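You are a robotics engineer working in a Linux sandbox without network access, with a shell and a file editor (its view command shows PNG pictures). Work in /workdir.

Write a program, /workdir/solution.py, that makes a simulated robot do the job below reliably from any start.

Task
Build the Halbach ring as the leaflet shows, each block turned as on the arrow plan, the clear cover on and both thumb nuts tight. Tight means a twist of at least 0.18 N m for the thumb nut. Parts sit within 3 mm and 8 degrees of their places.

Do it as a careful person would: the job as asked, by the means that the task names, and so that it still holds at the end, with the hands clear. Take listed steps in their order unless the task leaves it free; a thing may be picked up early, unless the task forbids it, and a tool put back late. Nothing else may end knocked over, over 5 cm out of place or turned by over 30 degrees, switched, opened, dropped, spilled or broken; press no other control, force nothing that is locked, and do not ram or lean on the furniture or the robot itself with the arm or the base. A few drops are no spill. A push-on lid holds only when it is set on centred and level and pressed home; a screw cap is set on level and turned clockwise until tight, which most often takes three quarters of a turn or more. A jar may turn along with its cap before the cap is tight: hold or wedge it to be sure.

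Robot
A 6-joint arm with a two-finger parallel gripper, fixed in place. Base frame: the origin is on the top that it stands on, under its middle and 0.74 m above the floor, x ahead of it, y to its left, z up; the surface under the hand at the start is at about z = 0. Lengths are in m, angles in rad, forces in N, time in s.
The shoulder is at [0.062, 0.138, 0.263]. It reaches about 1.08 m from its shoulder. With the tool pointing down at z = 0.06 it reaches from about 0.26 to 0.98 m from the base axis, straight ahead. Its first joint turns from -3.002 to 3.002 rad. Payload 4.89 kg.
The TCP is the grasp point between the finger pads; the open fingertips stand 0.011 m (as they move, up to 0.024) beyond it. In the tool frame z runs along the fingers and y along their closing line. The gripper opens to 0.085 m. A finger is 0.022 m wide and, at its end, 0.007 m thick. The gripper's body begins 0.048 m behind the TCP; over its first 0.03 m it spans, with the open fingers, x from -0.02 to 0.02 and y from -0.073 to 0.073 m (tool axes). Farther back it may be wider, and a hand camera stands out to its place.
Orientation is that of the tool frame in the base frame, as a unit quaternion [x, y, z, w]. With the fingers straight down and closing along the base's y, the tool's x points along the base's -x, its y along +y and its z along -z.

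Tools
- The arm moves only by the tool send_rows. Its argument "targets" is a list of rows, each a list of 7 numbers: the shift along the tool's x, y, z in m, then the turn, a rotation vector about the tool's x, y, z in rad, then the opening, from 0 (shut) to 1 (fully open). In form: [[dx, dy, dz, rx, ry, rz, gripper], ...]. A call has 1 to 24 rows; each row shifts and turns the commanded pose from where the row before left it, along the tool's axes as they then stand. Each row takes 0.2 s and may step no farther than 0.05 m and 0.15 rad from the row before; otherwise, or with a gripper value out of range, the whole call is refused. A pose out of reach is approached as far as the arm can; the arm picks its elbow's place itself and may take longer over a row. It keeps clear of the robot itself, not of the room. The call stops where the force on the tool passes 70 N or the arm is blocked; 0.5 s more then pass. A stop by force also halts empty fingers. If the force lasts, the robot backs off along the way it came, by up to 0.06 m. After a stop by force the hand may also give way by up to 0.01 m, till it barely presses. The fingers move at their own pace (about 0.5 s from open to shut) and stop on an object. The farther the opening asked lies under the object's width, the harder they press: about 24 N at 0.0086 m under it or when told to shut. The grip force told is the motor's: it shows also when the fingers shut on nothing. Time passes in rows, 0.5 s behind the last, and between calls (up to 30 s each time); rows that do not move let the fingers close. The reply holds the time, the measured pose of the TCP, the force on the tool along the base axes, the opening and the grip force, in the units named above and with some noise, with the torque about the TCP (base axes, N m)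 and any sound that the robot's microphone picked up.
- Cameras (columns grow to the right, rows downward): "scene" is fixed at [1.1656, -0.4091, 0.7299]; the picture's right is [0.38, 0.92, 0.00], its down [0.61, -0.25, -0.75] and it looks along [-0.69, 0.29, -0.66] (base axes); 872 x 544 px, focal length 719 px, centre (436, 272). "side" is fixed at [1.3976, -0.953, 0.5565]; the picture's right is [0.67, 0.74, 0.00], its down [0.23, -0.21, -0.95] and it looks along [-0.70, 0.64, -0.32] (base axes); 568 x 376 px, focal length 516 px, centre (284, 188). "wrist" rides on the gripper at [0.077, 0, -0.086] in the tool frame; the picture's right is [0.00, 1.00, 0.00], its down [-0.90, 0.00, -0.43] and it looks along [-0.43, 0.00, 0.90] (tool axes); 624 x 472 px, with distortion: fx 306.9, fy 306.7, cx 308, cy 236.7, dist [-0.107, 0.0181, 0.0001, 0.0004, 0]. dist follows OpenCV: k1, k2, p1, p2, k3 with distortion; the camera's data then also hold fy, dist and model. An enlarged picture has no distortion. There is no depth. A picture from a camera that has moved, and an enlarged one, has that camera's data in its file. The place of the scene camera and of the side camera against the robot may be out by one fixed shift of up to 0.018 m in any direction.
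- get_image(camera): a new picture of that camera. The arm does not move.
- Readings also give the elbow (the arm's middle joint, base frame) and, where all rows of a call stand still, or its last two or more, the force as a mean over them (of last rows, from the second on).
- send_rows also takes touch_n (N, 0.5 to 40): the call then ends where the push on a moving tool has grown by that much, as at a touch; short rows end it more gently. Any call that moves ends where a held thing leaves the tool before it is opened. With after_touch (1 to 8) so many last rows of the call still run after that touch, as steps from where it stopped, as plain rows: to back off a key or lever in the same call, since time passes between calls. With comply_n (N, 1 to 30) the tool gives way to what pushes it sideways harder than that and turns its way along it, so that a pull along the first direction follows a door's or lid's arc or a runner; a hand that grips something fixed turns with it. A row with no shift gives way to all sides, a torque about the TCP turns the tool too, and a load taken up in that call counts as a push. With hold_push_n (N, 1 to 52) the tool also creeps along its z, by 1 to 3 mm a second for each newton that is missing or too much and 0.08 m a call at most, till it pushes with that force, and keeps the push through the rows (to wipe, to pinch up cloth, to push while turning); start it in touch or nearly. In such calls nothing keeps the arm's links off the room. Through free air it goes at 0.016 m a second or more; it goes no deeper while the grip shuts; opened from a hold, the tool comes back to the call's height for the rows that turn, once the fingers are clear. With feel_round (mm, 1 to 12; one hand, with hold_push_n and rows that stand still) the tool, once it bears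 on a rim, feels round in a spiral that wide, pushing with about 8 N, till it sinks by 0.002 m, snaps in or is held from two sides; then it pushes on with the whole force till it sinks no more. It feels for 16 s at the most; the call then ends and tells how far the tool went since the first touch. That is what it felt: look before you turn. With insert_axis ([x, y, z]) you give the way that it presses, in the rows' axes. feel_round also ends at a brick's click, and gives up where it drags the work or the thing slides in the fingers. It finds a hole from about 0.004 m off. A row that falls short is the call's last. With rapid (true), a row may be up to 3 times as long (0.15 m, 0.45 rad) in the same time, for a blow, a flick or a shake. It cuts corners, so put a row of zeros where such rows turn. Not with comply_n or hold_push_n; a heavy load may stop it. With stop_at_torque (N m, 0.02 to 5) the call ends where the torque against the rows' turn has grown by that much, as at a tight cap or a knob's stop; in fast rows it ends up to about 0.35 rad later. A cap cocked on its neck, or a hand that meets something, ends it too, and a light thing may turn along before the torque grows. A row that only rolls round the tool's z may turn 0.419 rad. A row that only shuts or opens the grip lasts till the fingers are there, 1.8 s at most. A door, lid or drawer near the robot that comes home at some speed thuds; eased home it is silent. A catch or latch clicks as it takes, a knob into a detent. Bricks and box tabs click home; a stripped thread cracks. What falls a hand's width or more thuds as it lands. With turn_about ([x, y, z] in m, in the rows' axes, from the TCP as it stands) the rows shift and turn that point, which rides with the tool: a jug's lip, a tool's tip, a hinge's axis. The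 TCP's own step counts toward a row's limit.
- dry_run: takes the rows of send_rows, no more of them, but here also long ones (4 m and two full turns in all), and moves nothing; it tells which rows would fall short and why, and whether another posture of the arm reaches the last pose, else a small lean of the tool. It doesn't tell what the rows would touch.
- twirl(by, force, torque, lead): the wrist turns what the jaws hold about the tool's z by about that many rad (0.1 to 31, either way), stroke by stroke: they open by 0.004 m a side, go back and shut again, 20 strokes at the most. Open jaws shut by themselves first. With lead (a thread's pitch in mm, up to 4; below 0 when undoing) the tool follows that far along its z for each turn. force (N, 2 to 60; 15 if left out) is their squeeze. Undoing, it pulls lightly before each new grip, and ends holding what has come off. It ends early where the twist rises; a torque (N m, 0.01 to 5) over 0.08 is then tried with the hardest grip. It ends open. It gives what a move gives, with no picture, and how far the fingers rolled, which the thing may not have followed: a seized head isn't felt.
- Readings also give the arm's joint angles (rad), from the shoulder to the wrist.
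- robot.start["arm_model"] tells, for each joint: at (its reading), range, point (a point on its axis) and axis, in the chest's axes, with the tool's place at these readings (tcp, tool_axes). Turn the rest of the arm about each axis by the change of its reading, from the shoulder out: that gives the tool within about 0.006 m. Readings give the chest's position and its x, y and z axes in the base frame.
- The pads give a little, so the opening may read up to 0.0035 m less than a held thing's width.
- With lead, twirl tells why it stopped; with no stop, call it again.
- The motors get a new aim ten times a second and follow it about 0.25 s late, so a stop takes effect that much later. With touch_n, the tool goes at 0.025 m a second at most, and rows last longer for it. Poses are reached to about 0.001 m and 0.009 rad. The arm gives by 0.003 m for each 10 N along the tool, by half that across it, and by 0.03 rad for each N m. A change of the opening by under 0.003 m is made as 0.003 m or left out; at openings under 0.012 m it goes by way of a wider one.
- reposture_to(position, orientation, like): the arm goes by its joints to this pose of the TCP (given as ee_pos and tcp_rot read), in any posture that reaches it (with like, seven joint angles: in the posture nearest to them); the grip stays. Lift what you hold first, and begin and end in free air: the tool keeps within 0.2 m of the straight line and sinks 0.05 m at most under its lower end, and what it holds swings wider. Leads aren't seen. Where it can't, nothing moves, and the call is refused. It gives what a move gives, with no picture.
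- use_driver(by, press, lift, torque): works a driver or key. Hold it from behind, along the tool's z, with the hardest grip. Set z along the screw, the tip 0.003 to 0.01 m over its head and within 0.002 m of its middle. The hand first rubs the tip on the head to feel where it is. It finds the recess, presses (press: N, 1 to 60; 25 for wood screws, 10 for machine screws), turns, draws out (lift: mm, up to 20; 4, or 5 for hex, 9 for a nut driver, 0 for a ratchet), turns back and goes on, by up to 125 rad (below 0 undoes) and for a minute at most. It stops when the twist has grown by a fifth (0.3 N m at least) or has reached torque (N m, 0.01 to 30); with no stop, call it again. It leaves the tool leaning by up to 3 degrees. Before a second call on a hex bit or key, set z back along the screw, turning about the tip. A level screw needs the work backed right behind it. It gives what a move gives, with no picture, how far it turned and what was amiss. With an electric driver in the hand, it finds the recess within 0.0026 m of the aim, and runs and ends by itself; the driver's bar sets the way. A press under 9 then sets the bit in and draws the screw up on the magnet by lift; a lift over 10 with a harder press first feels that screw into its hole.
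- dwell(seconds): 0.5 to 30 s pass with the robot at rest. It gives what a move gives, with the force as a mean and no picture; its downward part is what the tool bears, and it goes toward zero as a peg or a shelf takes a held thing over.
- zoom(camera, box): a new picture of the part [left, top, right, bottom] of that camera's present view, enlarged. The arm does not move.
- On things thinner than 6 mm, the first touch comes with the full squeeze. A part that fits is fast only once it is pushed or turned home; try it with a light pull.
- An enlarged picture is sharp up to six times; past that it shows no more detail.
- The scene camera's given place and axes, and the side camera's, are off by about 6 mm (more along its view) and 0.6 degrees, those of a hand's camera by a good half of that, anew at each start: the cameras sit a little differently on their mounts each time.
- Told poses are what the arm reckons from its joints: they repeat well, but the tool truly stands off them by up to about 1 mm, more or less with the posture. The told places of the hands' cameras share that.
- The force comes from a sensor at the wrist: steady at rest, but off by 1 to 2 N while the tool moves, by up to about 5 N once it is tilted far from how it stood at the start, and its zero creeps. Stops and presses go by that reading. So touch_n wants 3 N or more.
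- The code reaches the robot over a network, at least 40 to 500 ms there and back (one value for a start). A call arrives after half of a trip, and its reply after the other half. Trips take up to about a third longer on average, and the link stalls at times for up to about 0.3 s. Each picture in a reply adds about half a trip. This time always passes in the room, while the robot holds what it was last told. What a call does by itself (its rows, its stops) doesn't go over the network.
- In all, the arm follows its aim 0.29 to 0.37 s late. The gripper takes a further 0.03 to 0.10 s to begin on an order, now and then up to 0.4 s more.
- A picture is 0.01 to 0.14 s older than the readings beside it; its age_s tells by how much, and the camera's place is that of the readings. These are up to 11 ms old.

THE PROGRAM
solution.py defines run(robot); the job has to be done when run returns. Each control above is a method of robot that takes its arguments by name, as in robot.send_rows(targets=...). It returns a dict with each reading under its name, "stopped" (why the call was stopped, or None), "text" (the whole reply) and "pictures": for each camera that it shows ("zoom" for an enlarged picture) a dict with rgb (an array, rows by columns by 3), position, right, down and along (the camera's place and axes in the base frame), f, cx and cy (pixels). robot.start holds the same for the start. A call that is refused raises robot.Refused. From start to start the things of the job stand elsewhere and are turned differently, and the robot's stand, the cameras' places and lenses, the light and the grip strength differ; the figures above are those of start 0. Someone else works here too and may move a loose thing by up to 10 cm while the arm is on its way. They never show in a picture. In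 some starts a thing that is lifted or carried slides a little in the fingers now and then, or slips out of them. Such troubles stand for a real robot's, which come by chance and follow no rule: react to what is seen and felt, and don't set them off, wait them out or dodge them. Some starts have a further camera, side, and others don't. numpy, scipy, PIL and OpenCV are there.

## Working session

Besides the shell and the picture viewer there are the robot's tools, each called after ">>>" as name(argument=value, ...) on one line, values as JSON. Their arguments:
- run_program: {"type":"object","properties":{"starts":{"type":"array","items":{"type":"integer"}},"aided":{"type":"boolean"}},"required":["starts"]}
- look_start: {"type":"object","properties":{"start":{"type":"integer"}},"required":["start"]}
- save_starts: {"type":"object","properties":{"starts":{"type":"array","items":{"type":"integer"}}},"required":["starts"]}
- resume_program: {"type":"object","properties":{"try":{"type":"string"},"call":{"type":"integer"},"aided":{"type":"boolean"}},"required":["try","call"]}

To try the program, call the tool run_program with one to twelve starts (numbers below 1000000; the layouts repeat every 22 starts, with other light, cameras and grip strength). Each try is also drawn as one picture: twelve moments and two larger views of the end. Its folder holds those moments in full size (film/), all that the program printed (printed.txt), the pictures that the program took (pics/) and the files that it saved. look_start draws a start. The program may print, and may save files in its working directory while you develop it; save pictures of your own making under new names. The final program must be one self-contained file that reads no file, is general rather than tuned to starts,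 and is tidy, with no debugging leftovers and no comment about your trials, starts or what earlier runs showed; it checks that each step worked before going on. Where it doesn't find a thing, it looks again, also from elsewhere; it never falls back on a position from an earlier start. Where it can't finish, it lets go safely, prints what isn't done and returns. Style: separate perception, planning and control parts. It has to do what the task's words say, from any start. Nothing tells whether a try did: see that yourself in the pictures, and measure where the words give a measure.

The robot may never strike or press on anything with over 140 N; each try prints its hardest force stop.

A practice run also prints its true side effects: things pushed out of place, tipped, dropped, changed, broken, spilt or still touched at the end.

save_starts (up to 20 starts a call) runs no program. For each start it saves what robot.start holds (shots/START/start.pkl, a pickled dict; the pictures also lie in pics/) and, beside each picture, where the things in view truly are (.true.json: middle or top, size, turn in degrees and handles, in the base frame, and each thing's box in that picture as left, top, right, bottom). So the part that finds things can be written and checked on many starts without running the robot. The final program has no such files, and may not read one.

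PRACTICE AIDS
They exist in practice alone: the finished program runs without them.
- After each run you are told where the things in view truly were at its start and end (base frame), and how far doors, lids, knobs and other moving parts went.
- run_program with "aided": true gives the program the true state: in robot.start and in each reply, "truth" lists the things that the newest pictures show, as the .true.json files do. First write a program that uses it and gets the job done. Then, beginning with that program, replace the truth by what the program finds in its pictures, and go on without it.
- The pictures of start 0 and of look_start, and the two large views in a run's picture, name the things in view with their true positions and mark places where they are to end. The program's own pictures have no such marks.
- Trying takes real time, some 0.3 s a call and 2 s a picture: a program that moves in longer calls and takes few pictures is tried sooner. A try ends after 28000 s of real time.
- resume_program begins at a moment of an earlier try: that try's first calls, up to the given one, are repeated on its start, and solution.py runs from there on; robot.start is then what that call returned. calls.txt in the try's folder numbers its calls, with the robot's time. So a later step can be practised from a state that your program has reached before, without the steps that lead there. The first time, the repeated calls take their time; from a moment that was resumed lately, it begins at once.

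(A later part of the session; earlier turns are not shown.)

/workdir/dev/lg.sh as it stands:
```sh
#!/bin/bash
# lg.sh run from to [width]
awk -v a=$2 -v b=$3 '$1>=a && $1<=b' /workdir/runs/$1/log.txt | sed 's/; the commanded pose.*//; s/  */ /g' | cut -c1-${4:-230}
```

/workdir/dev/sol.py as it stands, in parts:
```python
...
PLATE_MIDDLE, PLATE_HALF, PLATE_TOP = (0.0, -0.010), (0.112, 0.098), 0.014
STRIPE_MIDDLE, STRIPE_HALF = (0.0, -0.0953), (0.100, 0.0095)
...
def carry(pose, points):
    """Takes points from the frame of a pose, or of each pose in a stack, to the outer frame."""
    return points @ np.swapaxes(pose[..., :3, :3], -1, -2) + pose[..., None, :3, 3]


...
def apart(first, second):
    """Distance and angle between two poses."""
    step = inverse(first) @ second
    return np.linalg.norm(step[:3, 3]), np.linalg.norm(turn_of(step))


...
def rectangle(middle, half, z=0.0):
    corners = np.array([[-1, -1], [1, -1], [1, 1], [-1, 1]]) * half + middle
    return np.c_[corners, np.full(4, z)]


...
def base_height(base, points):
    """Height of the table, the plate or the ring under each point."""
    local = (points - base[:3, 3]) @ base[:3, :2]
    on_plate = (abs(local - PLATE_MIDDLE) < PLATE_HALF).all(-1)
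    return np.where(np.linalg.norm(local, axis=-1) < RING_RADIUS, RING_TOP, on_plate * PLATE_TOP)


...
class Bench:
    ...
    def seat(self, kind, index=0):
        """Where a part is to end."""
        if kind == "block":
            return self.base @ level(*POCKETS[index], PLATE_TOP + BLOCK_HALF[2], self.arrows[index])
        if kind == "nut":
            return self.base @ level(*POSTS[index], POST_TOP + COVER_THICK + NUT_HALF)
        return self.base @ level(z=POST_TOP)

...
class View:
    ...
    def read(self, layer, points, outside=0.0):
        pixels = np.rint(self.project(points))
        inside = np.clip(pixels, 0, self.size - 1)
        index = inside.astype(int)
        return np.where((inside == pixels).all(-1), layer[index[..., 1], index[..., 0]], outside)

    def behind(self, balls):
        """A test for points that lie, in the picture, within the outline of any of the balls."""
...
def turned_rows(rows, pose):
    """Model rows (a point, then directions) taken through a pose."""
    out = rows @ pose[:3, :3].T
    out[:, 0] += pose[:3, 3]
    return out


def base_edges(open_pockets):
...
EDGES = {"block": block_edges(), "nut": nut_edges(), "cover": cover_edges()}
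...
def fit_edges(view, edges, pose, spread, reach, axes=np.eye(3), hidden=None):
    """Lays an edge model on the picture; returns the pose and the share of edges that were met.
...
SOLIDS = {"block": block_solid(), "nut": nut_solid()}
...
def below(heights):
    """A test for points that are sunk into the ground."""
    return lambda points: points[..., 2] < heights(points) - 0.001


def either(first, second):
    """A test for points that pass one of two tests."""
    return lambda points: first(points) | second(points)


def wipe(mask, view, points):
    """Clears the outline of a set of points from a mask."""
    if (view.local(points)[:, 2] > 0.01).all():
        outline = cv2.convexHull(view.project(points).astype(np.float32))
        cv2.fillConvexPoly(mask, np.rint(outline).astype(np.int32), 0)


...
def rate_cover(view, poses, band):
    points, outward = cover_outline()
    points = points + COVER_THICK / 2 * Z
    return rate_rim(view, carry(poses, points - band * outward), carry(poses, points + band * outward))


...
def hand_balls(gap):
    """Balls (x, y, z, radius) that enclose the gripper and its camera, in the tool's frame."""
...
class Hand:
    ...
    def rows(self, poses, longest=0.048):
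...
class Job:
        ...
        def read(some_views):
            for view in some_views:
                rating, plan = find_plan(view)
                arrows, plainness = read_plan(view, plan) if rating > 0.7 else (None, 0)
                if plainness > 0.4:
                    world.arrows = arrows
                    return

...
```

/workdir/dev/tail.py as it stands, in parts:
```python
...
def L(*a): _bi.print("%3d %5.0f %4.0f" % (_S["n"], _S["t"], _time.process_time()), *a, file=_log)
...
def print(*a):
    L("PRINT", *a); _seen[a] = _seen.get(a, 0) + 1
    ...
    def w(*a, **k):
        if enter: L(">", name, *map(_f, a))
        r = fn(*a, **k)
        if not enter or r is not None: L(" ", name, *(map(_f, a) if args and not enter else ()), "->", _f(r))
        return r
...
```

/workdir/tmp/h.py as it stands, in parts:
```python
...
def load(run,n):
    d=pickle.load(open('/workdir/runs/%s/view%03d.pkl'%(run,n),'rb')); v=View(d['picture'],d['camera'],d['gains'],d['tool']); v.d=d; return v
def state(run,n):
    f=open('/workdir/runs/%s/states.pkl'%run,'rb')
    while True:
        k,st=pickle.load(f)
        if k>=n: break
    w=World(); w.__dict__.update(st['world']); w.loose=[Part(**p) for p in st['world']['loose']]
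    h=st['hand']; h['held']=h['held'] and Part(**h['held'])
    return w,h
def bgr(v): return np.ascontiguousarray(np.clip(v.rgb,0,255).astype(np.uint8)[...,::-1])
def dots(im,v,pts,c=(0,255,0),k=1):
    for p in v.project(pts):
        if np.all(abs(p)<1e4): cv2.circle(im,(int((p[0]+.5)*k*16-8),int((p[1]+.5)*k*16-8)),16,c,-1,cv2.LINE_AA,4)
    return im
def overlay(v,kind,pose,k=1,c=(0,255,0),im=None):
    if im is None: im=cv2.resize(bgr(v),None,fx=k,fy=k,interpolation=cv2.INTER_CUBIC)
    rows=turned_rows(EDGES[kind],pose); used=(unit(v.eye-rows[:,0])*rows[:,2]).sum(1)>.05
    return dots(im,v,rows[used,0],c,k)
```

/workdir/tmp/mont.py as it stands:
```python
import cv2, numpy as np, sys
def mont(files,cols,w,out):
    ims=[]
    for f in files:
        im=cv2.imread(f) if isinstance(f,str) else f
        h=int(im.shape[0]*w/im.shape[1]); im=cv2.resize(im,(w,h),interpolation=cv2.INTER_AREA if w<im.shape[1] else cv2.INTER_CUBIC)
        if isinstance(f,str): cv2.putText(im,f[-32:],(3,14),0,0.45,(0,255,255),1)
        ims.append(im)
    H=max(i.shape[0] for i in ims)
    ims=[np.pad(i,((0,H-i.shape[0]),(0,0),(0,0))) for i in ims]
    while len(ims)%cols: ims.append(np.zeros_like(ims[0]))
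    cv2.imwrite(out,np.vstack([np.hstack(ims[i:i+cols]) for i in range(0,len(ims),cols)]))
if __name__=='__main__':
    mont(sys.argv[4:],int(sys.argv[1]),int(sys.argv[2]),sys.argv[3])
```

```bash
cd /workdir; grep -n "^def measure_seated" -A40 src/b_see.py; sed -n '/^# ---- .*cover/,/^# ---- Meas/p' src/b_see.py | head -120
```

```text
746:def measure_seated(view, kind, seat, base, hidden):
747-    """Where a part stands that should be in a seat, and whether it shows there at all."""
748-    buried = below(lambda points: base_height(base, points))
749-    spread = (0.001, 0.001, 0.003, 0.03, 0.03, 0.03 * (kind != "nut"))
750-    pose, share = fit_edges(view, EDGES[kind], seat, spread, 0.002, hidden=either(buried, hidden))
751-    if kind == "cover":
752-        return pose, share > 0.3 and rate_cover(view, pose, 0.003) > 0.35
753-    top = HULLS[kind][:, 2].max() - 1e-4
754-    colours = skin_share(view, kind, pose, either(hidden, lambda points: carry(inverse(pose), points)[..., 2] < top))
755-    return pose, share > 0.3 and colours > 0.75 or kind == "nut" and share > 0.55
756-
# ---- The cover: a faint blue tint inside its outline ----

def rate_rim(view, inner, outer):
    """Share of the pairs of points where the inner one is a little bluer and about as bright."""
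    tint, light = (np.nan_to_num(view.read(layer, inner, np.nan) - view.read(layer, outer, np.nan))
                   for layer in (view.tint, view.logs[1]))
    return (ramp(tint, 0.01, 0.04) * ramp(tint, 0.22, 0.14) * ramp(light, -0.6, -0.35)).mean(-1)


def rate_cover(view, poses, band):
    points, outward = cover_outline()
    points = points + COVER_THICK / 2 * Z
    return rate_rim(view, carry(poses, points - band * outward), carry(poses, points + band * outward))


def covers_on_table(view, bench, within):
    """Level poses on the table in which the cover's outline encloses a bluer patch."""
    stride = max(4, int(0.012 * view.focal / view.eye[2]))
    spots = view.on_level(grid(*[np.arange(0, size, stride) for size in view.size]), COVER_THICK)
    spots = spots[within(spots)]
    rating = rate_rim(view, *(spots[:, None] + circle((0, 0), radius, count=16) for radius in (0.06, 0.115)))
    for _ in range(8):
        if len(rating) == 0 or rating.max() < 0.25:
            return
        spot = spots[rating.argmax()]
        rating[np.linalg.norm(spots - spot, axis=1) < 0.06] = 0
        if not behind_board(view, bench.board_list(), spot):
            x, y, yaw = grid(*[np.arange(-2, 3) * 0.012] * 2, np.arange(12) * np.pi / 12).T
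            pose = best_climb(lambda poses: rate_cover(view, poses, 0.012), level(spot[0] + x, spot[1] + y, 0, yaw),
                              (0.005, 0.005, 0, 0, 0, 0.08), tries=1)[1]
            band = max(0.003, 2.5 / view.scale(spot))
            yield climb(lambda poses: rate_cover(view, poses, band), pose, (0.003, 0.003, 0, 0, 0, 0.04))


def settled_covers(bench):
    """The poses in which the cover can come to rest on the base or leaning on it."""
    x, y, yaw = grid(*[np.arange(-14, 15) * 0.015] * 2, np.arange(12) * np.pi / 12).T
    inner = patch((0, 0), (0.108, 0.072), counts=(18, 12))
    underside = np.r_[cover_outline(24)[0], inner[footprint(Part("cover", np.eye(4)), inner)]]
    heights = bench.ground(carry(bench.base @ level(x, y, 0, yaw), underside)).astype(np.float32)
    slopes = grid(*[np.arange(-6, 7) * 0.08] * 2)
    lifts = np.array([(heights - rise).max(1) for rise in (slopes @ underside[:, :2].T).astype(np.float32)])
    lean = np.cross(Z, np.c_[-slopes[lifts.argmin(0)], np.zeros(len(x))])
    return (bench.base @ level(x, y, lifts.min(0), yaw) @ rigid(turn=lean))[heights.max(1) > 0]


def covers_on_base(view, bench):
    """The best few of the cover's resting poses at the base, each fitted freely to the picture."""
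    poses = settled_covers(bench)
    rating = rate_cover(view, poses, 0.009)
    for _ in range(6):
        pose = poses[rating.argmax()]
        if rating.max() < 0.25:
            return
        rating[(across(poses, pose) < 0.025) & (abs(poses[:, :3, 0] @ pose[:3, 0]) > 0.9)] = 0
        for band, step in ((0.007, 0.006), (0.0035, 0.003)):
            steps = step * np.array([1, 1, 1, 10, 10, 10])
            pose = climb(lambda poses: rate_cover(view, poses, band), pose, steps, halvings=2)[1]
        for reach in (0.006, 0.003):
            pose, share = fit_edges(view, EDGES["cover"], pose, (0.01, 0.01, 0.01, 0.1, 0.1, 0.1), reach)
        yield (share + rate_cover(view, pose, 0.003)) / 2, pose


def find_cover(view, bench, within):
    """The cover, where it lies on the table or, once it has been lifted, on the base; else None."""
    found = list(covers_on_table(view, bench, within))
    if bench.cover_lifted and view.shows(bench.base[:3, 3]):
        found = [(rating, pose) for rating, pose in found if not bench.on_base(Part("cover", pose))]
        found += covers_on_base(view, bench)
    rating, pose = best_of(found)
    return Part("cover", pose, np.linalg.norm(pose[:3, 3] - view.eye)) if rating > 0.55 else None


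# ---- Close measurements ----

ON_TABLE = (0.003, 0.003, 0.0002, 0.002, 0.002, 0.1)
ANYHOW = (0.003, 0.003, 0.003, 0.1, 0.1, 0.1)
IN_HAND = {"block": (0.003, 0.0005, 0.003, 0.01, 0.1, 0.02), "nut": (0.003, 0.0005, 0.003, 0.01, 0.05, 0.0),
           "cover": (0.003, 0.0005, 0.003, 0.02, 0.1, 0.1)}


def either_way_up(kind, pose):
    """A pose, and for a block or nut also the one that differs from it in small features only."""
    return [pose] if kind == "cover" else [pose, pose @ DOWN]


def support(view, kind, pose, share):
    """The edges that a fit has met, less those that it has missed, as a share of all the part's edges."""
    return (2 * share - 1) * facing(view, turned_rows(EDGES[kind], pose)).mean()


def measure_loose(view, part, earlier, bench):
    """A closer fit of a part that was found in the picture, and the share of its edges that were met.

    Where the picture does not tell which way up the part is, the earlier pose decides.
    """
    kind, buried, fits = part.kind, below(bench.ground), []

    def rate(pose, share):
        rating = support(view, kind, pose, share) + 0.04 * (pose[:3, 2] @ earlier[:3, 2] > 0.8)
        if kind == "cover":
            return rating
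        right, shown = rate_skin(view, SOLIDS[kind], pose, buried)
        hull = carry(pose, HULLS[kind])
        sunk = np.percentile(bench.ground(hull) - hull[:, 2], 85)
        area = (2 * right - shown) / (0.025 * view.scale(pose[:3, 3])) ** 2
        return rating + 0.3 * right / max(shown, 1e-6) + 0.3 * area - 40 * max(sunk - 0.002, 0)

    def best_share(starts, spread, reaches):
        for start, reach in itertools.product(starts, reaches):
            pose, share = fit_edges(view, EDGES[kind], start, spread, reach, hidden=buried)
            fits.append((rate(pose, share) - 0.15 * (spread is ANYHOW), pose, share))
        fits.sort(key=lambda fit: -fit[0])
        return fits[0][2]

    def both_ways(poses):
        return [turned for pose in poses for turned in either_way_up(kind, pose)]

    starts = either_way_up(kind, part.pose) + [earlier]
    if best_share(starts, ON_TABLE, (0.002, 0.004)) < 0.7 or bench.on_base(part):
```

```bash
cd /workdir/tmp; cat > v1.py <<'EOF'
from h import *
v=load('032_start72',229); w,h=state('032_start72',229)
a=overlay(v,'cover',w.seat('cover'),1)
v2=load('032_start75',353); w2,h2=state('032_start75',353)
im=bgr(v2); rows=turned_rows(base_edges([]),w2.base); b=dots(im.copy(),v2,rows[:,0])
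print(a.shape,b.shape)
out=np.vstack([np.hstack([bgr(v),a]),np.hstack([im,b])]); cv2.imwrite('o1.png',out)
EOF
python v1.py
```

```text
(471, 624, 3) (471, 624, 3)
```

View /workdir/tmp/o1.png

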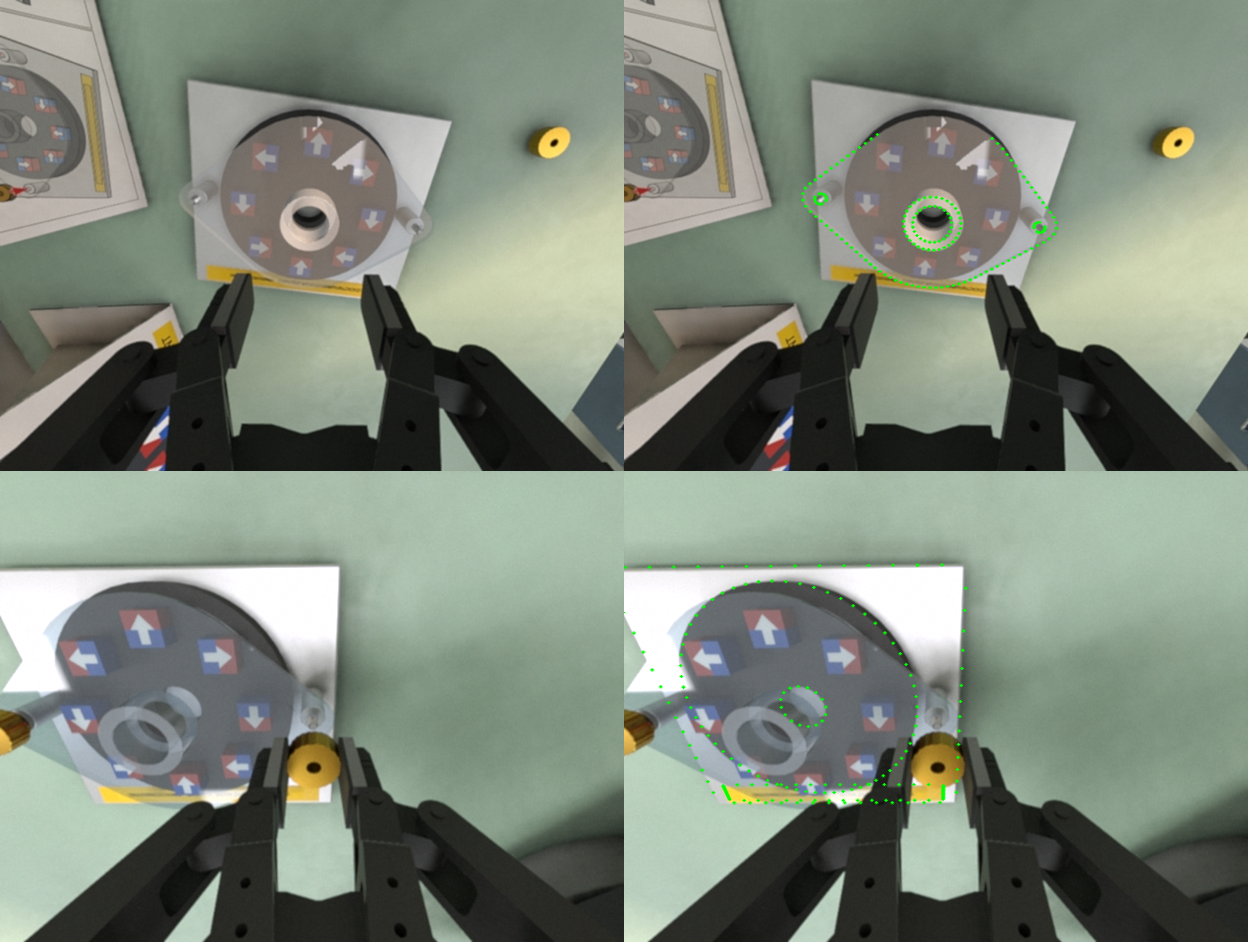

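```bash
cd /workdir/tmp; cat > v2.py <<'EOF'
from h import *
import re,os
res={'on':[], 'off':[]}
for run in sorted(glob.glob('/workdir/runs/0[23][0-9]_start*')):
    if not os.path.exists(run+'/log.txt') or int(run.split('/')[-1][:3])<27: continue
    name=run.split('/')[-1]; L=open(run+'/log.txt').read().split('\n')
    for i,l in enumerate(L):
        kind=None
        if 'measure_seated cover' in l: kind='on'
        elif '> check_blocks' in l:
            kind='off'; l=next(x for x in L[i:] if 'locate_base ->' in x)
        if not kind: continue
        n=int(l.split()[0])
        try: v=load(name,n)
        except FileNotFoundError: continue
        w,h=state(name,n+1); seat=w.seat('cover')
        hb=hand_balls(v.d['gap']); hid=v.behind(np.c_[carry(v.tool,hb[:,:3]),hb[:,3]])
        buried=below(lambda p: base_height(w.base,p))
        pose,share=fit_edges(v,EDGES['cover'],seat,(0.001, 0.001, 0.003, 0.03, 0.03, 0.03),0.002,hidden=either(buried,hid))
        res[kind].append((share,rate_cover(v,pose,0.003),apart(seat,pose)[0]*1000))
for k,r in res.items():
    r=np.array(r); print(k,len(r)); print(np.percentile(r,[0,5,25,50,75,95,100],axis=0).T)
print(np.array(sorted(res['on'],key=lambda x:x[1])[:6]))
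EOF
python v2.py
```

```text
on 0Traceback (most recent call last):
  File "/workdir/tmp/v2.py", line 22, in <module>
    r=np.array(r); print(k,len(r)); print(np.percentile(r,[0,5,25,50,75,95,100],axis=0).T)
                                          ~~~~~~~~~~~~~^^^^^^^^^^^^^^^^^^^^^^^^^^^^^^^^
    return _quantile_unchecked(
        a, q, axis, out, overwrite_input, method, keepdims, weights)
    return _ureduce(a,
                    func=_quantile_ureduce_func,
    ...<5 lines>...
                    overwrite_input=overwrite_input,
                    method=method)
    r = func(a, **kwargs)
    result = _quantile(arr,
                       quantiles=q,
    ...<2 lines>...
                       out=out,
                       weights=wgt)
    slices_having_nans = np.isnan(arr[-1, ...])
                                  ~~~^^^^^^^^^
IndexError: index -1 is out of bounds for axis 0 with size 0
```

```bash
cd /workdir/tmp; sed -i "s/if 'measure_seated cover' in l/if re.search('measure_seated +cover',l)/" v2.py; python v2.py 2>&1 | tail -20
```

```text
on 38
[[0.607 0.695 0.736 0.775 0.8   0.861 0.895]
 [0.248 0.54  0.647 0.715 0.816 0.87  0.888]
 [0.161 0.2   0.641 0.816 0.994 1.496 1.54 ]]
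off 36
[[0.181 0.213 0.241 0.257 0.273 0.341 0.367]
 [0.048 0.065 0.094 0.115 0.143 0.175 0.191]
 [0.276 0.408 0.954 1.336 2.032 3.401 3.686]]
[[0.681 0.248 1.5  ]
 [0.706 0.259 1.54 ]
 [0.713 0.59  0.203]
 [0.607 0.596 1.215]
 [0.791 0.603 0.298]
 [0.745 0.622 0.749]]
```

```bash
cd /workdir; n=$(grep "nut slipped" runs/032_start71/log.txt | head -1 | awk '{print $1}'); dev/lg.sh 032_start71 $((n-3)) $((n+60)) 200 | grep -v "zoom$\|send_rows\|track_base\|base fit" | head -60
```

```text
334 501 51 PRINT Setback: the nut slipped out of the fingers.
334 501 51 > recover 
340 507 51 map n(263,-115) n(348,-312,z13,t90)
340 507 51 > fit nut
341 507 53 choose_grasp nut[348.0 -311.8 13.0 y129.3 t90.0] -> (grasp[348.0 -311.8 27.5 y129.3 t180.0]SHIFT[0.0 0.0 13.0 y0.0 t90.0] n6)
343 511 53 map n(263,-115) n(347,-312,z13,t90)
344 511 53 measure_loose nut[347.2 -312.5 13.0 y137.9 t90.0] [348.0 -311.8 13.0 y129.3 t90.0] -> (nut[347.8 -312.7 13.0 y133.7 t90.0] 0.8611)
345 511 54 choose_grasp nut[347.8 -312.7 13.0 y133.7 t90.0] -> (grasp[347.8 -312.7 27.5 y133.7 t180.0]SHIFT[0.0 0.0 13.0 y0.0 t90.0] n5)
348 520 54 > set_down (([0.0 0.0 13.0 y0.0 t90.0] 1))
351 523 55 measure_held nut[0.0 0.0 14.5 y-0.0 t90.0] -> ([-0.9 0.1 16.5 y0.0 t90.2] 0.8857)
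358 531 55 map n(263,-115) n(449,-363,z13,t90)
359 531 55 measure_loose nut[448.9 -363.4 13.0 y136.4 t90.0] [447.9 -362.6 13.0 y135.0 t90.0] -> (nut[449.1 -363.4 13.0 y134.9 t90.0] 1)
359 531 55 set_down -> nut[449.1 -363.4 13.0 y134.9 t90.0]
360 531 56 choose_grasp nut[449.1 -363.4 13.0 y134.9 t90.0] -> (grasp[461.2 -351.4 24.1 y44.9 t138.7]SHIFT[0.0 0.0 8.0 y0.0 t0.0] n17)
362 539 57 map n(263,-115) n(512,-235,z27,t90) n(465,-246,z27,t90) n(449,-364)
363 539 57 measure_loose nut[449.4 -363.9 8.0 y0.0 t0.0] [449.1 -363.4 13.0 y134.9 t90.0] -> (nut[449.3 -363.5 12.9 y133.8 t90.0] 0.8511)
364 539 58 choose_grasp nut[449.3 -363.5 12.9 y133.8 t90.0] -> (grasp[461.6 -351.7 24.1 y43.8 t138.7]SHIFT[0.0 0.0 8.0 y0.0 t0.0] n5)
367 548 58 > set_down (([0.0 0.0 8.0 y0.0 t0.0] 0))
370 553 59 measure_held nut[-5.5 0.0 19.6 y-90.0 t131.2] -> ([-5.1 -0.0 21.8 y-90.0 t130.1] 0.9875)
377 560 59 map n(263,-115) n(512,-235,z27,t90) n(465,-246,z27,t90) n(450,-364)
378 560 59 measure_loose nut[450.0 -364.0 8.0 y0.0 t0.0] [449.2 -363.6 8.0 y105.0 t0.0] -> (nut[449.4 -363.5 7.9 y0.0 t0.0] 0.8936)
378 560 59 set_down -> nut[449.4 -363.5 7.9 y0.0 t0.0]
379 560 59 choose_grasp nut[449.4 -363.5 7.9 y0.0 t0.0] -> (grasp[449.4 -363.5 27.2 y67.5 t180.0] n13)
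381 567 60 map n(263,-115) n(512,-235,z27,t90) n(465,-246,z27,t90) n(449,-365)
382 567 60 measure_loose nut[449.0 -364.5 8.0 y0.0 t0.0] [449.4 -363.5 7.9 y0.0 t0.0] -> (nut[449.5 -363.2 7.9 y0.0 t0.1] 0.9022)
383 567 60 choose_grasp nut[449.5 -363.2 7.9 y0.0 t0.1] -> (grasp[449.5 -363.2 27.2 y67.5 t179.9] ([449.5 -363.5 105.0 y67.5 t180.0] [449.5 -363.5 105.0 y67.5 t180.0] [449.5 -363.2 102.2 y67.5 t179.9]
390 581 60 measure_held nut[0.0 0.0 19.3 y67.5 t180.0] -> ([-1.0 0.1 20.4 y67.5 t179.4] 0.8298)
390 581 60 > lower_onto [564.6 -114.6 59.0 y150.3 t0.0]
393 586 60 lower_onto -> [563.7 -115.4 79.4 y-142.2 t179.4]
393 586 60 > start_thread 
```

```bash
cd /workdir; n=$(grep "no way to grasp" runs/032_start71/log.txt | head -1 | awk '{print $1}'); dev/lg.sh 032_start71 $((n-8)) $((n+40)) 200 | grep -v "zoom$\|track_base\|base fit" | head -50; sed -n '/^def solid_candidates/,/^# ---- The cover/p;/^def find_solids/,/^# ---- The cover/p' src/b_see.py | head -90
```

```text
437 691 61 send_rows 17 [ 564.4 -113.8 78.4] q7 -0.82 F [0.3, -0.3, 0.1] Tz 0.14 gap 0.0255 37.9 
438 693 61 send_rows 1 [ 564.4 -113.8 78.4] q7 -0.82 F [0.2, -0.4, -0.2] Tz -0.02 gap 0.0347 0.0 
440 695 61 send_rows 2 [ 564.3 -113.8 153.4] q7 -0.82 F [-0.2, 0.4, 0.0] Tz -0.02 gap 0.0347 0.1 
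441 695 61 measure_seated nut [564.6 -114.6 59.0 y15.3 t0.0] [473.9 -139.4 0.0 y15.3 t0.0] -> ([564.0 -113.9 58.9 y15.3 t0.7] True)
441 695 61 is_seated nut 1 -> True
441 695 61 > fit nut
442 695 61 choose_grasp nut[512.0 -234.6 27.0 y16.4 t90.0] -> (grasp[516.8 -250.9 35.1 y-73.6 t138.7]SHIFT[0.0 0.0 8.0 y0.0 t0.0] n14)
443 700 61 send_rows 14 [ 531. -298.4 91.3] q7 -2.86 F [-0.4, -0.1, 2.2] Tz -0.07 gap 0.0375 0.1 
444 700 61 map n(263,-115) n(465,-246,z27,t90)
445 700 64 measure_loose nut[512.0 -234.6 27.0 y16.4 t90.0] [512.0 -234.6 27.0 y16.4 t90.0] -> (nut[506.4 -228.8 9.3 y-102.1 t24.7] 0.8261)
445 700 64 choose_grasp nut[506.4 -228.8 9.3 y-102.1 t24.7] -> (None None)
445 700 64 PRINT Setback: there is no way to grasp the nut at [ 0.51 -0.23].
445 700 64 > recover 
446 706 64 send_rows 1 [ 531.1 -298.6 91.6] q7 -2.86 F [-0.1, 0.0, 2.1] Tz -0.04 gap 0.0467 0.0 
448 708 64 send_rows 2 [ 545.4 -346.1 147.6] q7 -2.88 F [-0.1, 1.1, 1.1] Tz -0.04 gap 0.0467 0.1 
450 711 64 send_rows 6 [ 543. -326. 239.8] q7 -2.79 F [-0.1, 0.6, 0.0] Tz 0.0 gap 0.0851 0.0 
451 711 65 map n(263,-115) n(465,-246,z27,t90) n(506,-229,z9,t25)
451 711 65 > fit nut
452 711 66 choose_grasp nut[465.3 -246.0 27.0 y15.0 t90.0] -> (grasp[469.7 -262.4 38.1 y-75.0 t138.7]SHIFT[0.0 0.0 8.0 y0.0 t0.0] n8)
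453 716 66 send_rows 8 [ 483. -310.5 94.3] q7 -2.90 F [-0.1, 0.8, 1.5] Tz -0.03 gap 0.0384 0.1 
454 716 66 map n(263,-115) n(506,-229,z9,t25)
455 716 68 measure_loose nut[465.3 -246.0 27.0 y15.0 t90.0] [465.3 -246.0 27.0 y15.0 t90.0] -> (nut[453.3 -242.0 8.7 y116.5 t25.6] 1)
455 716 68 choose_grasp nut[453.3 -242.0 8.7 y116.5 t25.6] -> (None None)
455 716 68 PRINT Setback: there is no way to grasp the nut at [ 0.45 -0.24].
455 716 68 > recover 
456 721 68 send_rows 1 [ 483. -310.5 94.3] q7 -2.90 F [0.0, 0.6, 1.5] Tz -0.02 gap 0.0471 0.1 
458 723 68 send_rows 2 [ 495.3 -357.4 150.6] q7 -2.91 F [-0.3, 1.6, 0.8] Tz -0.03 gap 0.0471 0.0 
460 726 68 send_rows 6 [ 494.5 -338.6 239.8] q7 -2.88 F [-0.5, 0.6, -0.4] Tz -0.01 gap 0.0851 0.0 
461 726 69 map n(263,-115) n(506,-229,z9,t25) n(453,-242,z9,t26)
461 726 69 > fit nut
462 726 71 choose_grasp nut[263.5 -115.0 8.0 y0.0 t0.0] -> (grasp[263.5 -115.0 28.3 y150.0 t159.4]SHIFT[0.0 0.0 8.0 y0.0 t0.0] n20)
463 735 71 send_rows 20 [ 286.3 -128.2 98.9] q7 -0.37 F [-0.9, -0.2, 1.1] Tz -0.08 gap 0.038 0.1 
464 735 71 map n(506,-229,z9,t25) n(453,-242,z9,t26) n(265,-115)
465 735 72 measure_loose nut[264.9 -115.1 8.0 y0.0 t0.0] [263.5 -115.0 8.0 y0.0 t0.0] -> (nut[264.4 -114.7 8.0 y0.0 t0.0] 0.8833)
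466 735 74 choose_grasp nut[264.4 -114.7 8.0 y0.0 t0.0] -> (grasp[264.4 -114.7 28.3 y150.0 t159.4]SHIFT[0.0 0.0 8.0 y0.0 t0.0] ([286.4 -128.2 105.0 y150.0 t159.4] [286.4 -128.2 105.0 y150.0 t159.4] [2
467 741 74 send_rows 2 [ 272.7 -119.9 55.5] q7 -0.39 F [-0.8, -0.3, 0.7] Tz -0.08 gap 0.038 0.0 
468 744 74 send_rows 8 {'touch_n': 4.0} [ 264.4 -115.2 28.3] q7 -0.40 F [-0.4, 0.0, 1.1] Tz -0.05 gap 0.038 0.1 
469 745 74 send_rows 1 [ 264.5 -115.2 28.4] q7 -0.40 F [-0.3, 0.1, 0.6] Tz -0.06 gap 0.0255 36.8 
469 745 74 > set_down (([0.0 0.0 8.0 y0.0 t0.0] 0))
471 748 74 send_rows 7 [ 289.1 -265.1 73.4] q7 -0.35 F [-0.9, 0.4, 0.3] Tz -0.06 gap 0.0255 36.6 
472 748 74 measure_held nut[-7.1 -0.0 19.0 y148.3 t159.4] -> ([-6.8 0.1 19.1 y148.2 t158.8] 0.6818)
474 751 74 send_rows 1 [ 289.2 -265.5 40.6] q7 -0.35 F [-0.9, 0.0, 0.1] Tz -0.07 gap 0.0255 36.7 
475 753 74 send_rows 6 {'touch_n': 3.0} [ 289.2 -265.5 28.3] q7 -0.35 F [-0.5, 0.1, 1.7] Tz -0.05 gap 0.0255 35.3 stopped in row 6: the force on the tool changed by as much as was asked; the commanded
476 755 74 send_rows 1 [ 289.1 -265.4 28.3] q7 -0.35 F [-0.6, 0.6, 1.2] Tz -0.03 gap 0.0347 0.1 
478 757 74 send_rows 2 [ 308.6 -284.3 98.1] q7 -0.33 F [-0.8, 0.6, 0.6] Tz -0.07 gap 0.0347 0.2 
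479 757 75 map n(506,-229,z9,t25) n(453,-242,z9,t26) n(288,-264)
480 757 75 measure_loose nut[287.8 -264.1 8.0 y0.0 t0.0] [289.4 -264.9 8.0 y-15.0 t0.0] -> (nut[288.9 -264.8 7.9 y-15.0 t0.0] 0.95)
480 757 75 set_down -> nut[288.9 -264.8 7.9 y-15.0 t0.0]
481 757 75 choose_grasp nut[288.9 -264.8 7.9 y-15.0 t0.0] -> (grasp[288.9 -264.8 27.2 y142.5 t180.0] n7)
482 761 75 send_rows 7 [ 289.8 -265.2 102.3] q7 -0.59 F [-0.4, 0.7, 0.3] Tz 0.01 gap 0.0396 0.0 
def find_solids(view, kind, bench, known, within):
    """The blocks or nuts that show, but for the known ones; `within` tells whether a place is worth a look."""
    mask = (getattr(view, SOLIDS[kind].mask) > 0.5).astype(np.uint8)
    for part in known:
        if part.kind == kind:
            wipe(mask, view, outline_of(part))
    if kind == "nut":
        wipe(mask, view, carry(bench.base, rectangle(STRIPE_MIDDLE, np.add(STRIPE_HALF, 0.003), PLATE_TOP)))
    parts = []
    for pixels in sorted(blobs(cv2.morphologyEx(mask, cv2.MORPH_CLOSE, np.ones((5, 5)))), key=len, reverse=True):
        spot = view.on_level(pixels.mean(0), 0.012)
        size = 0.02 * view.scale(spot)
        too_big = len(pixels) > 12 * size ** 2 or kind == "nut" and np.linalg.norm(np.ptp(pixels, axis=0)) > 5 * size
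        if too_big or not within(spot) or behind_board(view, bench.board_list(), spot, 0.01):
            continue
        blob = np.zeros(mask.shape, np.float32)
        blob[pixels[:, 1], pixels[:, 0]] = 1
        for _ in range(3):
            if (blob * mask).sum() < 0.35 * size ** 2:
                break
            pixel = cv2.minMaxLoc(cv2.GaussianBlur(blob * mask, (0, 0), 0.4 * size))[3]
            pose = resting_matches(view, kind, pixel, bench)[0]
            part = Part(kind, pose, np.linalg.norm(pose[:3, 3] - view.eye))
            wipe(mask, view, outline_of(part))
            crowded = view.read(blob * mask, circle(pose[:2, 3], 0.024, pose[2, 3])).mean()
            if skin_share(view, kind, pose, below(bench.ground)) > 0.62 and crowded < (0.1 if kind == "nut" else 0.5):
                parts.append(part)
    return parts


# ---- The cover: a faint blue tint inside its outline ----
```

```bash
cd /workdir; sed -n '/^def measure_loose/,/^def measure_seated/p' src/b_see.py | tail -42; grep -n "^def wipe" -A12 src/b_see.py; cat tmp/reg.py | head -40
```

```text
            pose, share = fit_edges(view, EDGES[kind], start, spread, reach, hidden=buried)
            fits.append((rate(pose, share) - 0.15 * (spread is ANYHOW), pose, share))
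        fits.sort(key=lambda fit: -fit[0])
        return fits[0][2]

    def both_ways(poses):
        return [turned for pose in poses for turned in either_way_up(kind, pose)]

    starts = either_way_up(kind, part.pose) + [earlier]
    if best_share(starts, ON_TABLE, (0.002, 0.004)) < 0.7 or bench.on_base(part):
        if kind != "cover":
            starts += both_ways(resting_matches(view, kind, view.project(part.pose[:3, 3]), bench)[:4])
        best_share(starts, ON_TABLE, [0.004])
        if best_share(starts, ANYHOW, [0.004]) < 0.65 + 0.2 * bench.on_base(part) and kind != "cover":
            best_share(both_ways(leaning_matches(view, part, bench)), ANYHOW, (0.002, 0.004))
    _, pose, share = fits[0]
    return Part(kind, pose, np.linalg.norm(pose[:3, 3] - view.eye)), share


def measure_held(view, held, hidden):
    """Where a part sits in the tool's frame, and the share of its edges that were met."""
    axes = view.tool[:3, :3]
    expected = view.tool @ held.pose
    is_cover = held.kind == "cover"

    def fit(pose, reach=0.0015):
        return fit_edges(view, EDGES[held.kind], pose, IN_HAND[held.kind], reach, axes, hidden if is_cover else None)

    fits = [fit(start, reach) for start in either_way_up(held.kind, expected) for reach in (0.0015, 0.003)]
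    if max(share for _, share in fits) < 0.7:
        shifts = np.arange(-3, 4) * 0.003
        turns = np.arange(-3, 4) * 0.1
        rate = (lambda poses: rate_cover(view, poses, 0.0025)) if is_cover else skin_rating(view, SOLIDS[held.kind])
        poses = nudged(expected, grid(shifts, [0], shifts, [0], turns, turns[1:-1] / 2 if is_cover else [0]), axes)
        for start in (expected, *poses[np.argsort(-rate(poses))[:3]]):
            match = climb(rate, start, (0.002, 0, 0.002, 0, 0.05, 0.02 * is_cover), axes)[1]
            fits += [fit(pose) for pose in either_way_up(held.kind, match)]
    pose, share = max(fits, key=lambda found: support(view, held.kind, *found))
    return inverse(view.tool) @ pose, share


def measure_seated(view, kind, seat, base, hidden):
506:def wipe(mask, view, points):
507-    """Clears the outline of a set of points from a mask."""
508-    if (view.local(points)[:, 2] > 0.01).all():
509-        outline = cv2.convexHull(view.project(points).astype(np.float32))
510-        cv2.fillConvexPoly(mask, np.rint(outline).astype(np.int32), 0)
511-
512-
513-def outline_of(part):
514-    return carry(part.pose, 1.15 * EDGES[part.kind][:, 0])
515-
516-
517-def floors_at(view, pixel, bench):
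518-    """The heights on which a small part may lie that shows at a pixel."""
from h import *
import re,os,sol
def cases(pat):
    for d in sorted(glob.glob('/workdir/runs/'+pat)):
        run=os.path.basename(d); seen=[]
        if not os.path.exists(d+'/log.txt'): continue
        sts=None
        for l in open(d+'/log.txt'):
            m=re.match(r'\s*(\d+)\s+\d+\s+\d+\s+measure_loose\s+(\w+)\[(\S+) (\S+) (\S+) y(\S+) t(\S+)\]\s+\[(\S+) (\S+) (\S+) y(\S+) t(\S+)\]\s+-> \(\w+\[(\S+) (\S+) (\S+) y(\S+) t(\S+)\] (\S+)\)',l)
            if not m: continue
            n=int(m.group(1)); kind=m.group(2); v=np.array(m.groups()[2:],float)
            plain=v[14]<3 and v[12]<18 and v[15]>.7
            if kind=='cover' or plain and (n%7 or kind=='block' and n%3): continue
            key=(kind,round(v[10]/8),round(v[11]/8),round(v[14]/20))
            if seen.count(key)>=2: continue
            seen.append(key)
            if sts is None:
                sts={}; f=open(d+'/states.pkl','rb')
                try:
                    while True: k,st=pickle.load(f); sts[k]=st
                except EOFError: pass
            def W(k):
                w=World(); w.__dict__.update(sts[k]['world']); w.loose=[Part(**p) for p in sts[k]['world']['loose']]; return w
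            w=W(n-1); near=lambda ps,x:min(ps,key=lambda p:np.linalg.norm(p.pose[:3,3]*1000-x))
            if not W(n-2).loose: continue
            e=near(W(n-2).loose,v[5:8]); r=near(w.loose+[e],v[:3])
            yield run,n,w,r,e.pose,v[10:]
if __name__=='__main__':
    ims=[]; tot=0
    for run,n,w,r,e,old in cases(sys.argv[1]):
        view=load(run,n); t=time.time(); p,s=measure_loose(view,r,e,w); tot+=1
        tilt=np.degrees(np.arccos(np.clip(p.pose[2,2],-1,1)))
        if np.linalg.norm(p.pose[:3,3]*1000-old[:3])>1.2 or abs(tilt-old[4])>4 or s<.6:
            print(len(ims),run,n,r.kind,'old',old,'new',P(p.pose),'%.2f %.1fs'%(s,time.time()-t),flush=True)
            im=overlay(view,r.kind,p.pose); cv2.putText(im,str(len(ims)),(5,40),0,1.4,(0,255,255),3); ims.append(im)
    print(tot)
    if ims: mont(ims[:30],6,320,sys.argv[2])
```

```bash
cd /workdir/tmp; cat > v3.py <<'EOF'
from h import *
v=load('032_start71',362); w,h=state('032_start71',362)
im=bgr(v); dots(im,v,carry(w.base, rectangle(STRIPE_MIDDLE, np.add(STRIPE_HALF, 0.003), PLATE_TOP)),(255,0,255))
mask=(getattr(v,SOLIDS['nut'].mask)>0.5).astype(np.uint8); m0=mask.copy()
wipe(mask, v, carry(w.base, rectangle(STRIPE_MIDDLE, np.add(STRIPE_HALF, 0.003), PLATE_TOP)))
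cv2.imwrite('o1.png',np.hstack([im,np.dstack([m0,mask,mask])*255]))
EOF
python v3.py
```

```text
(no output)
```

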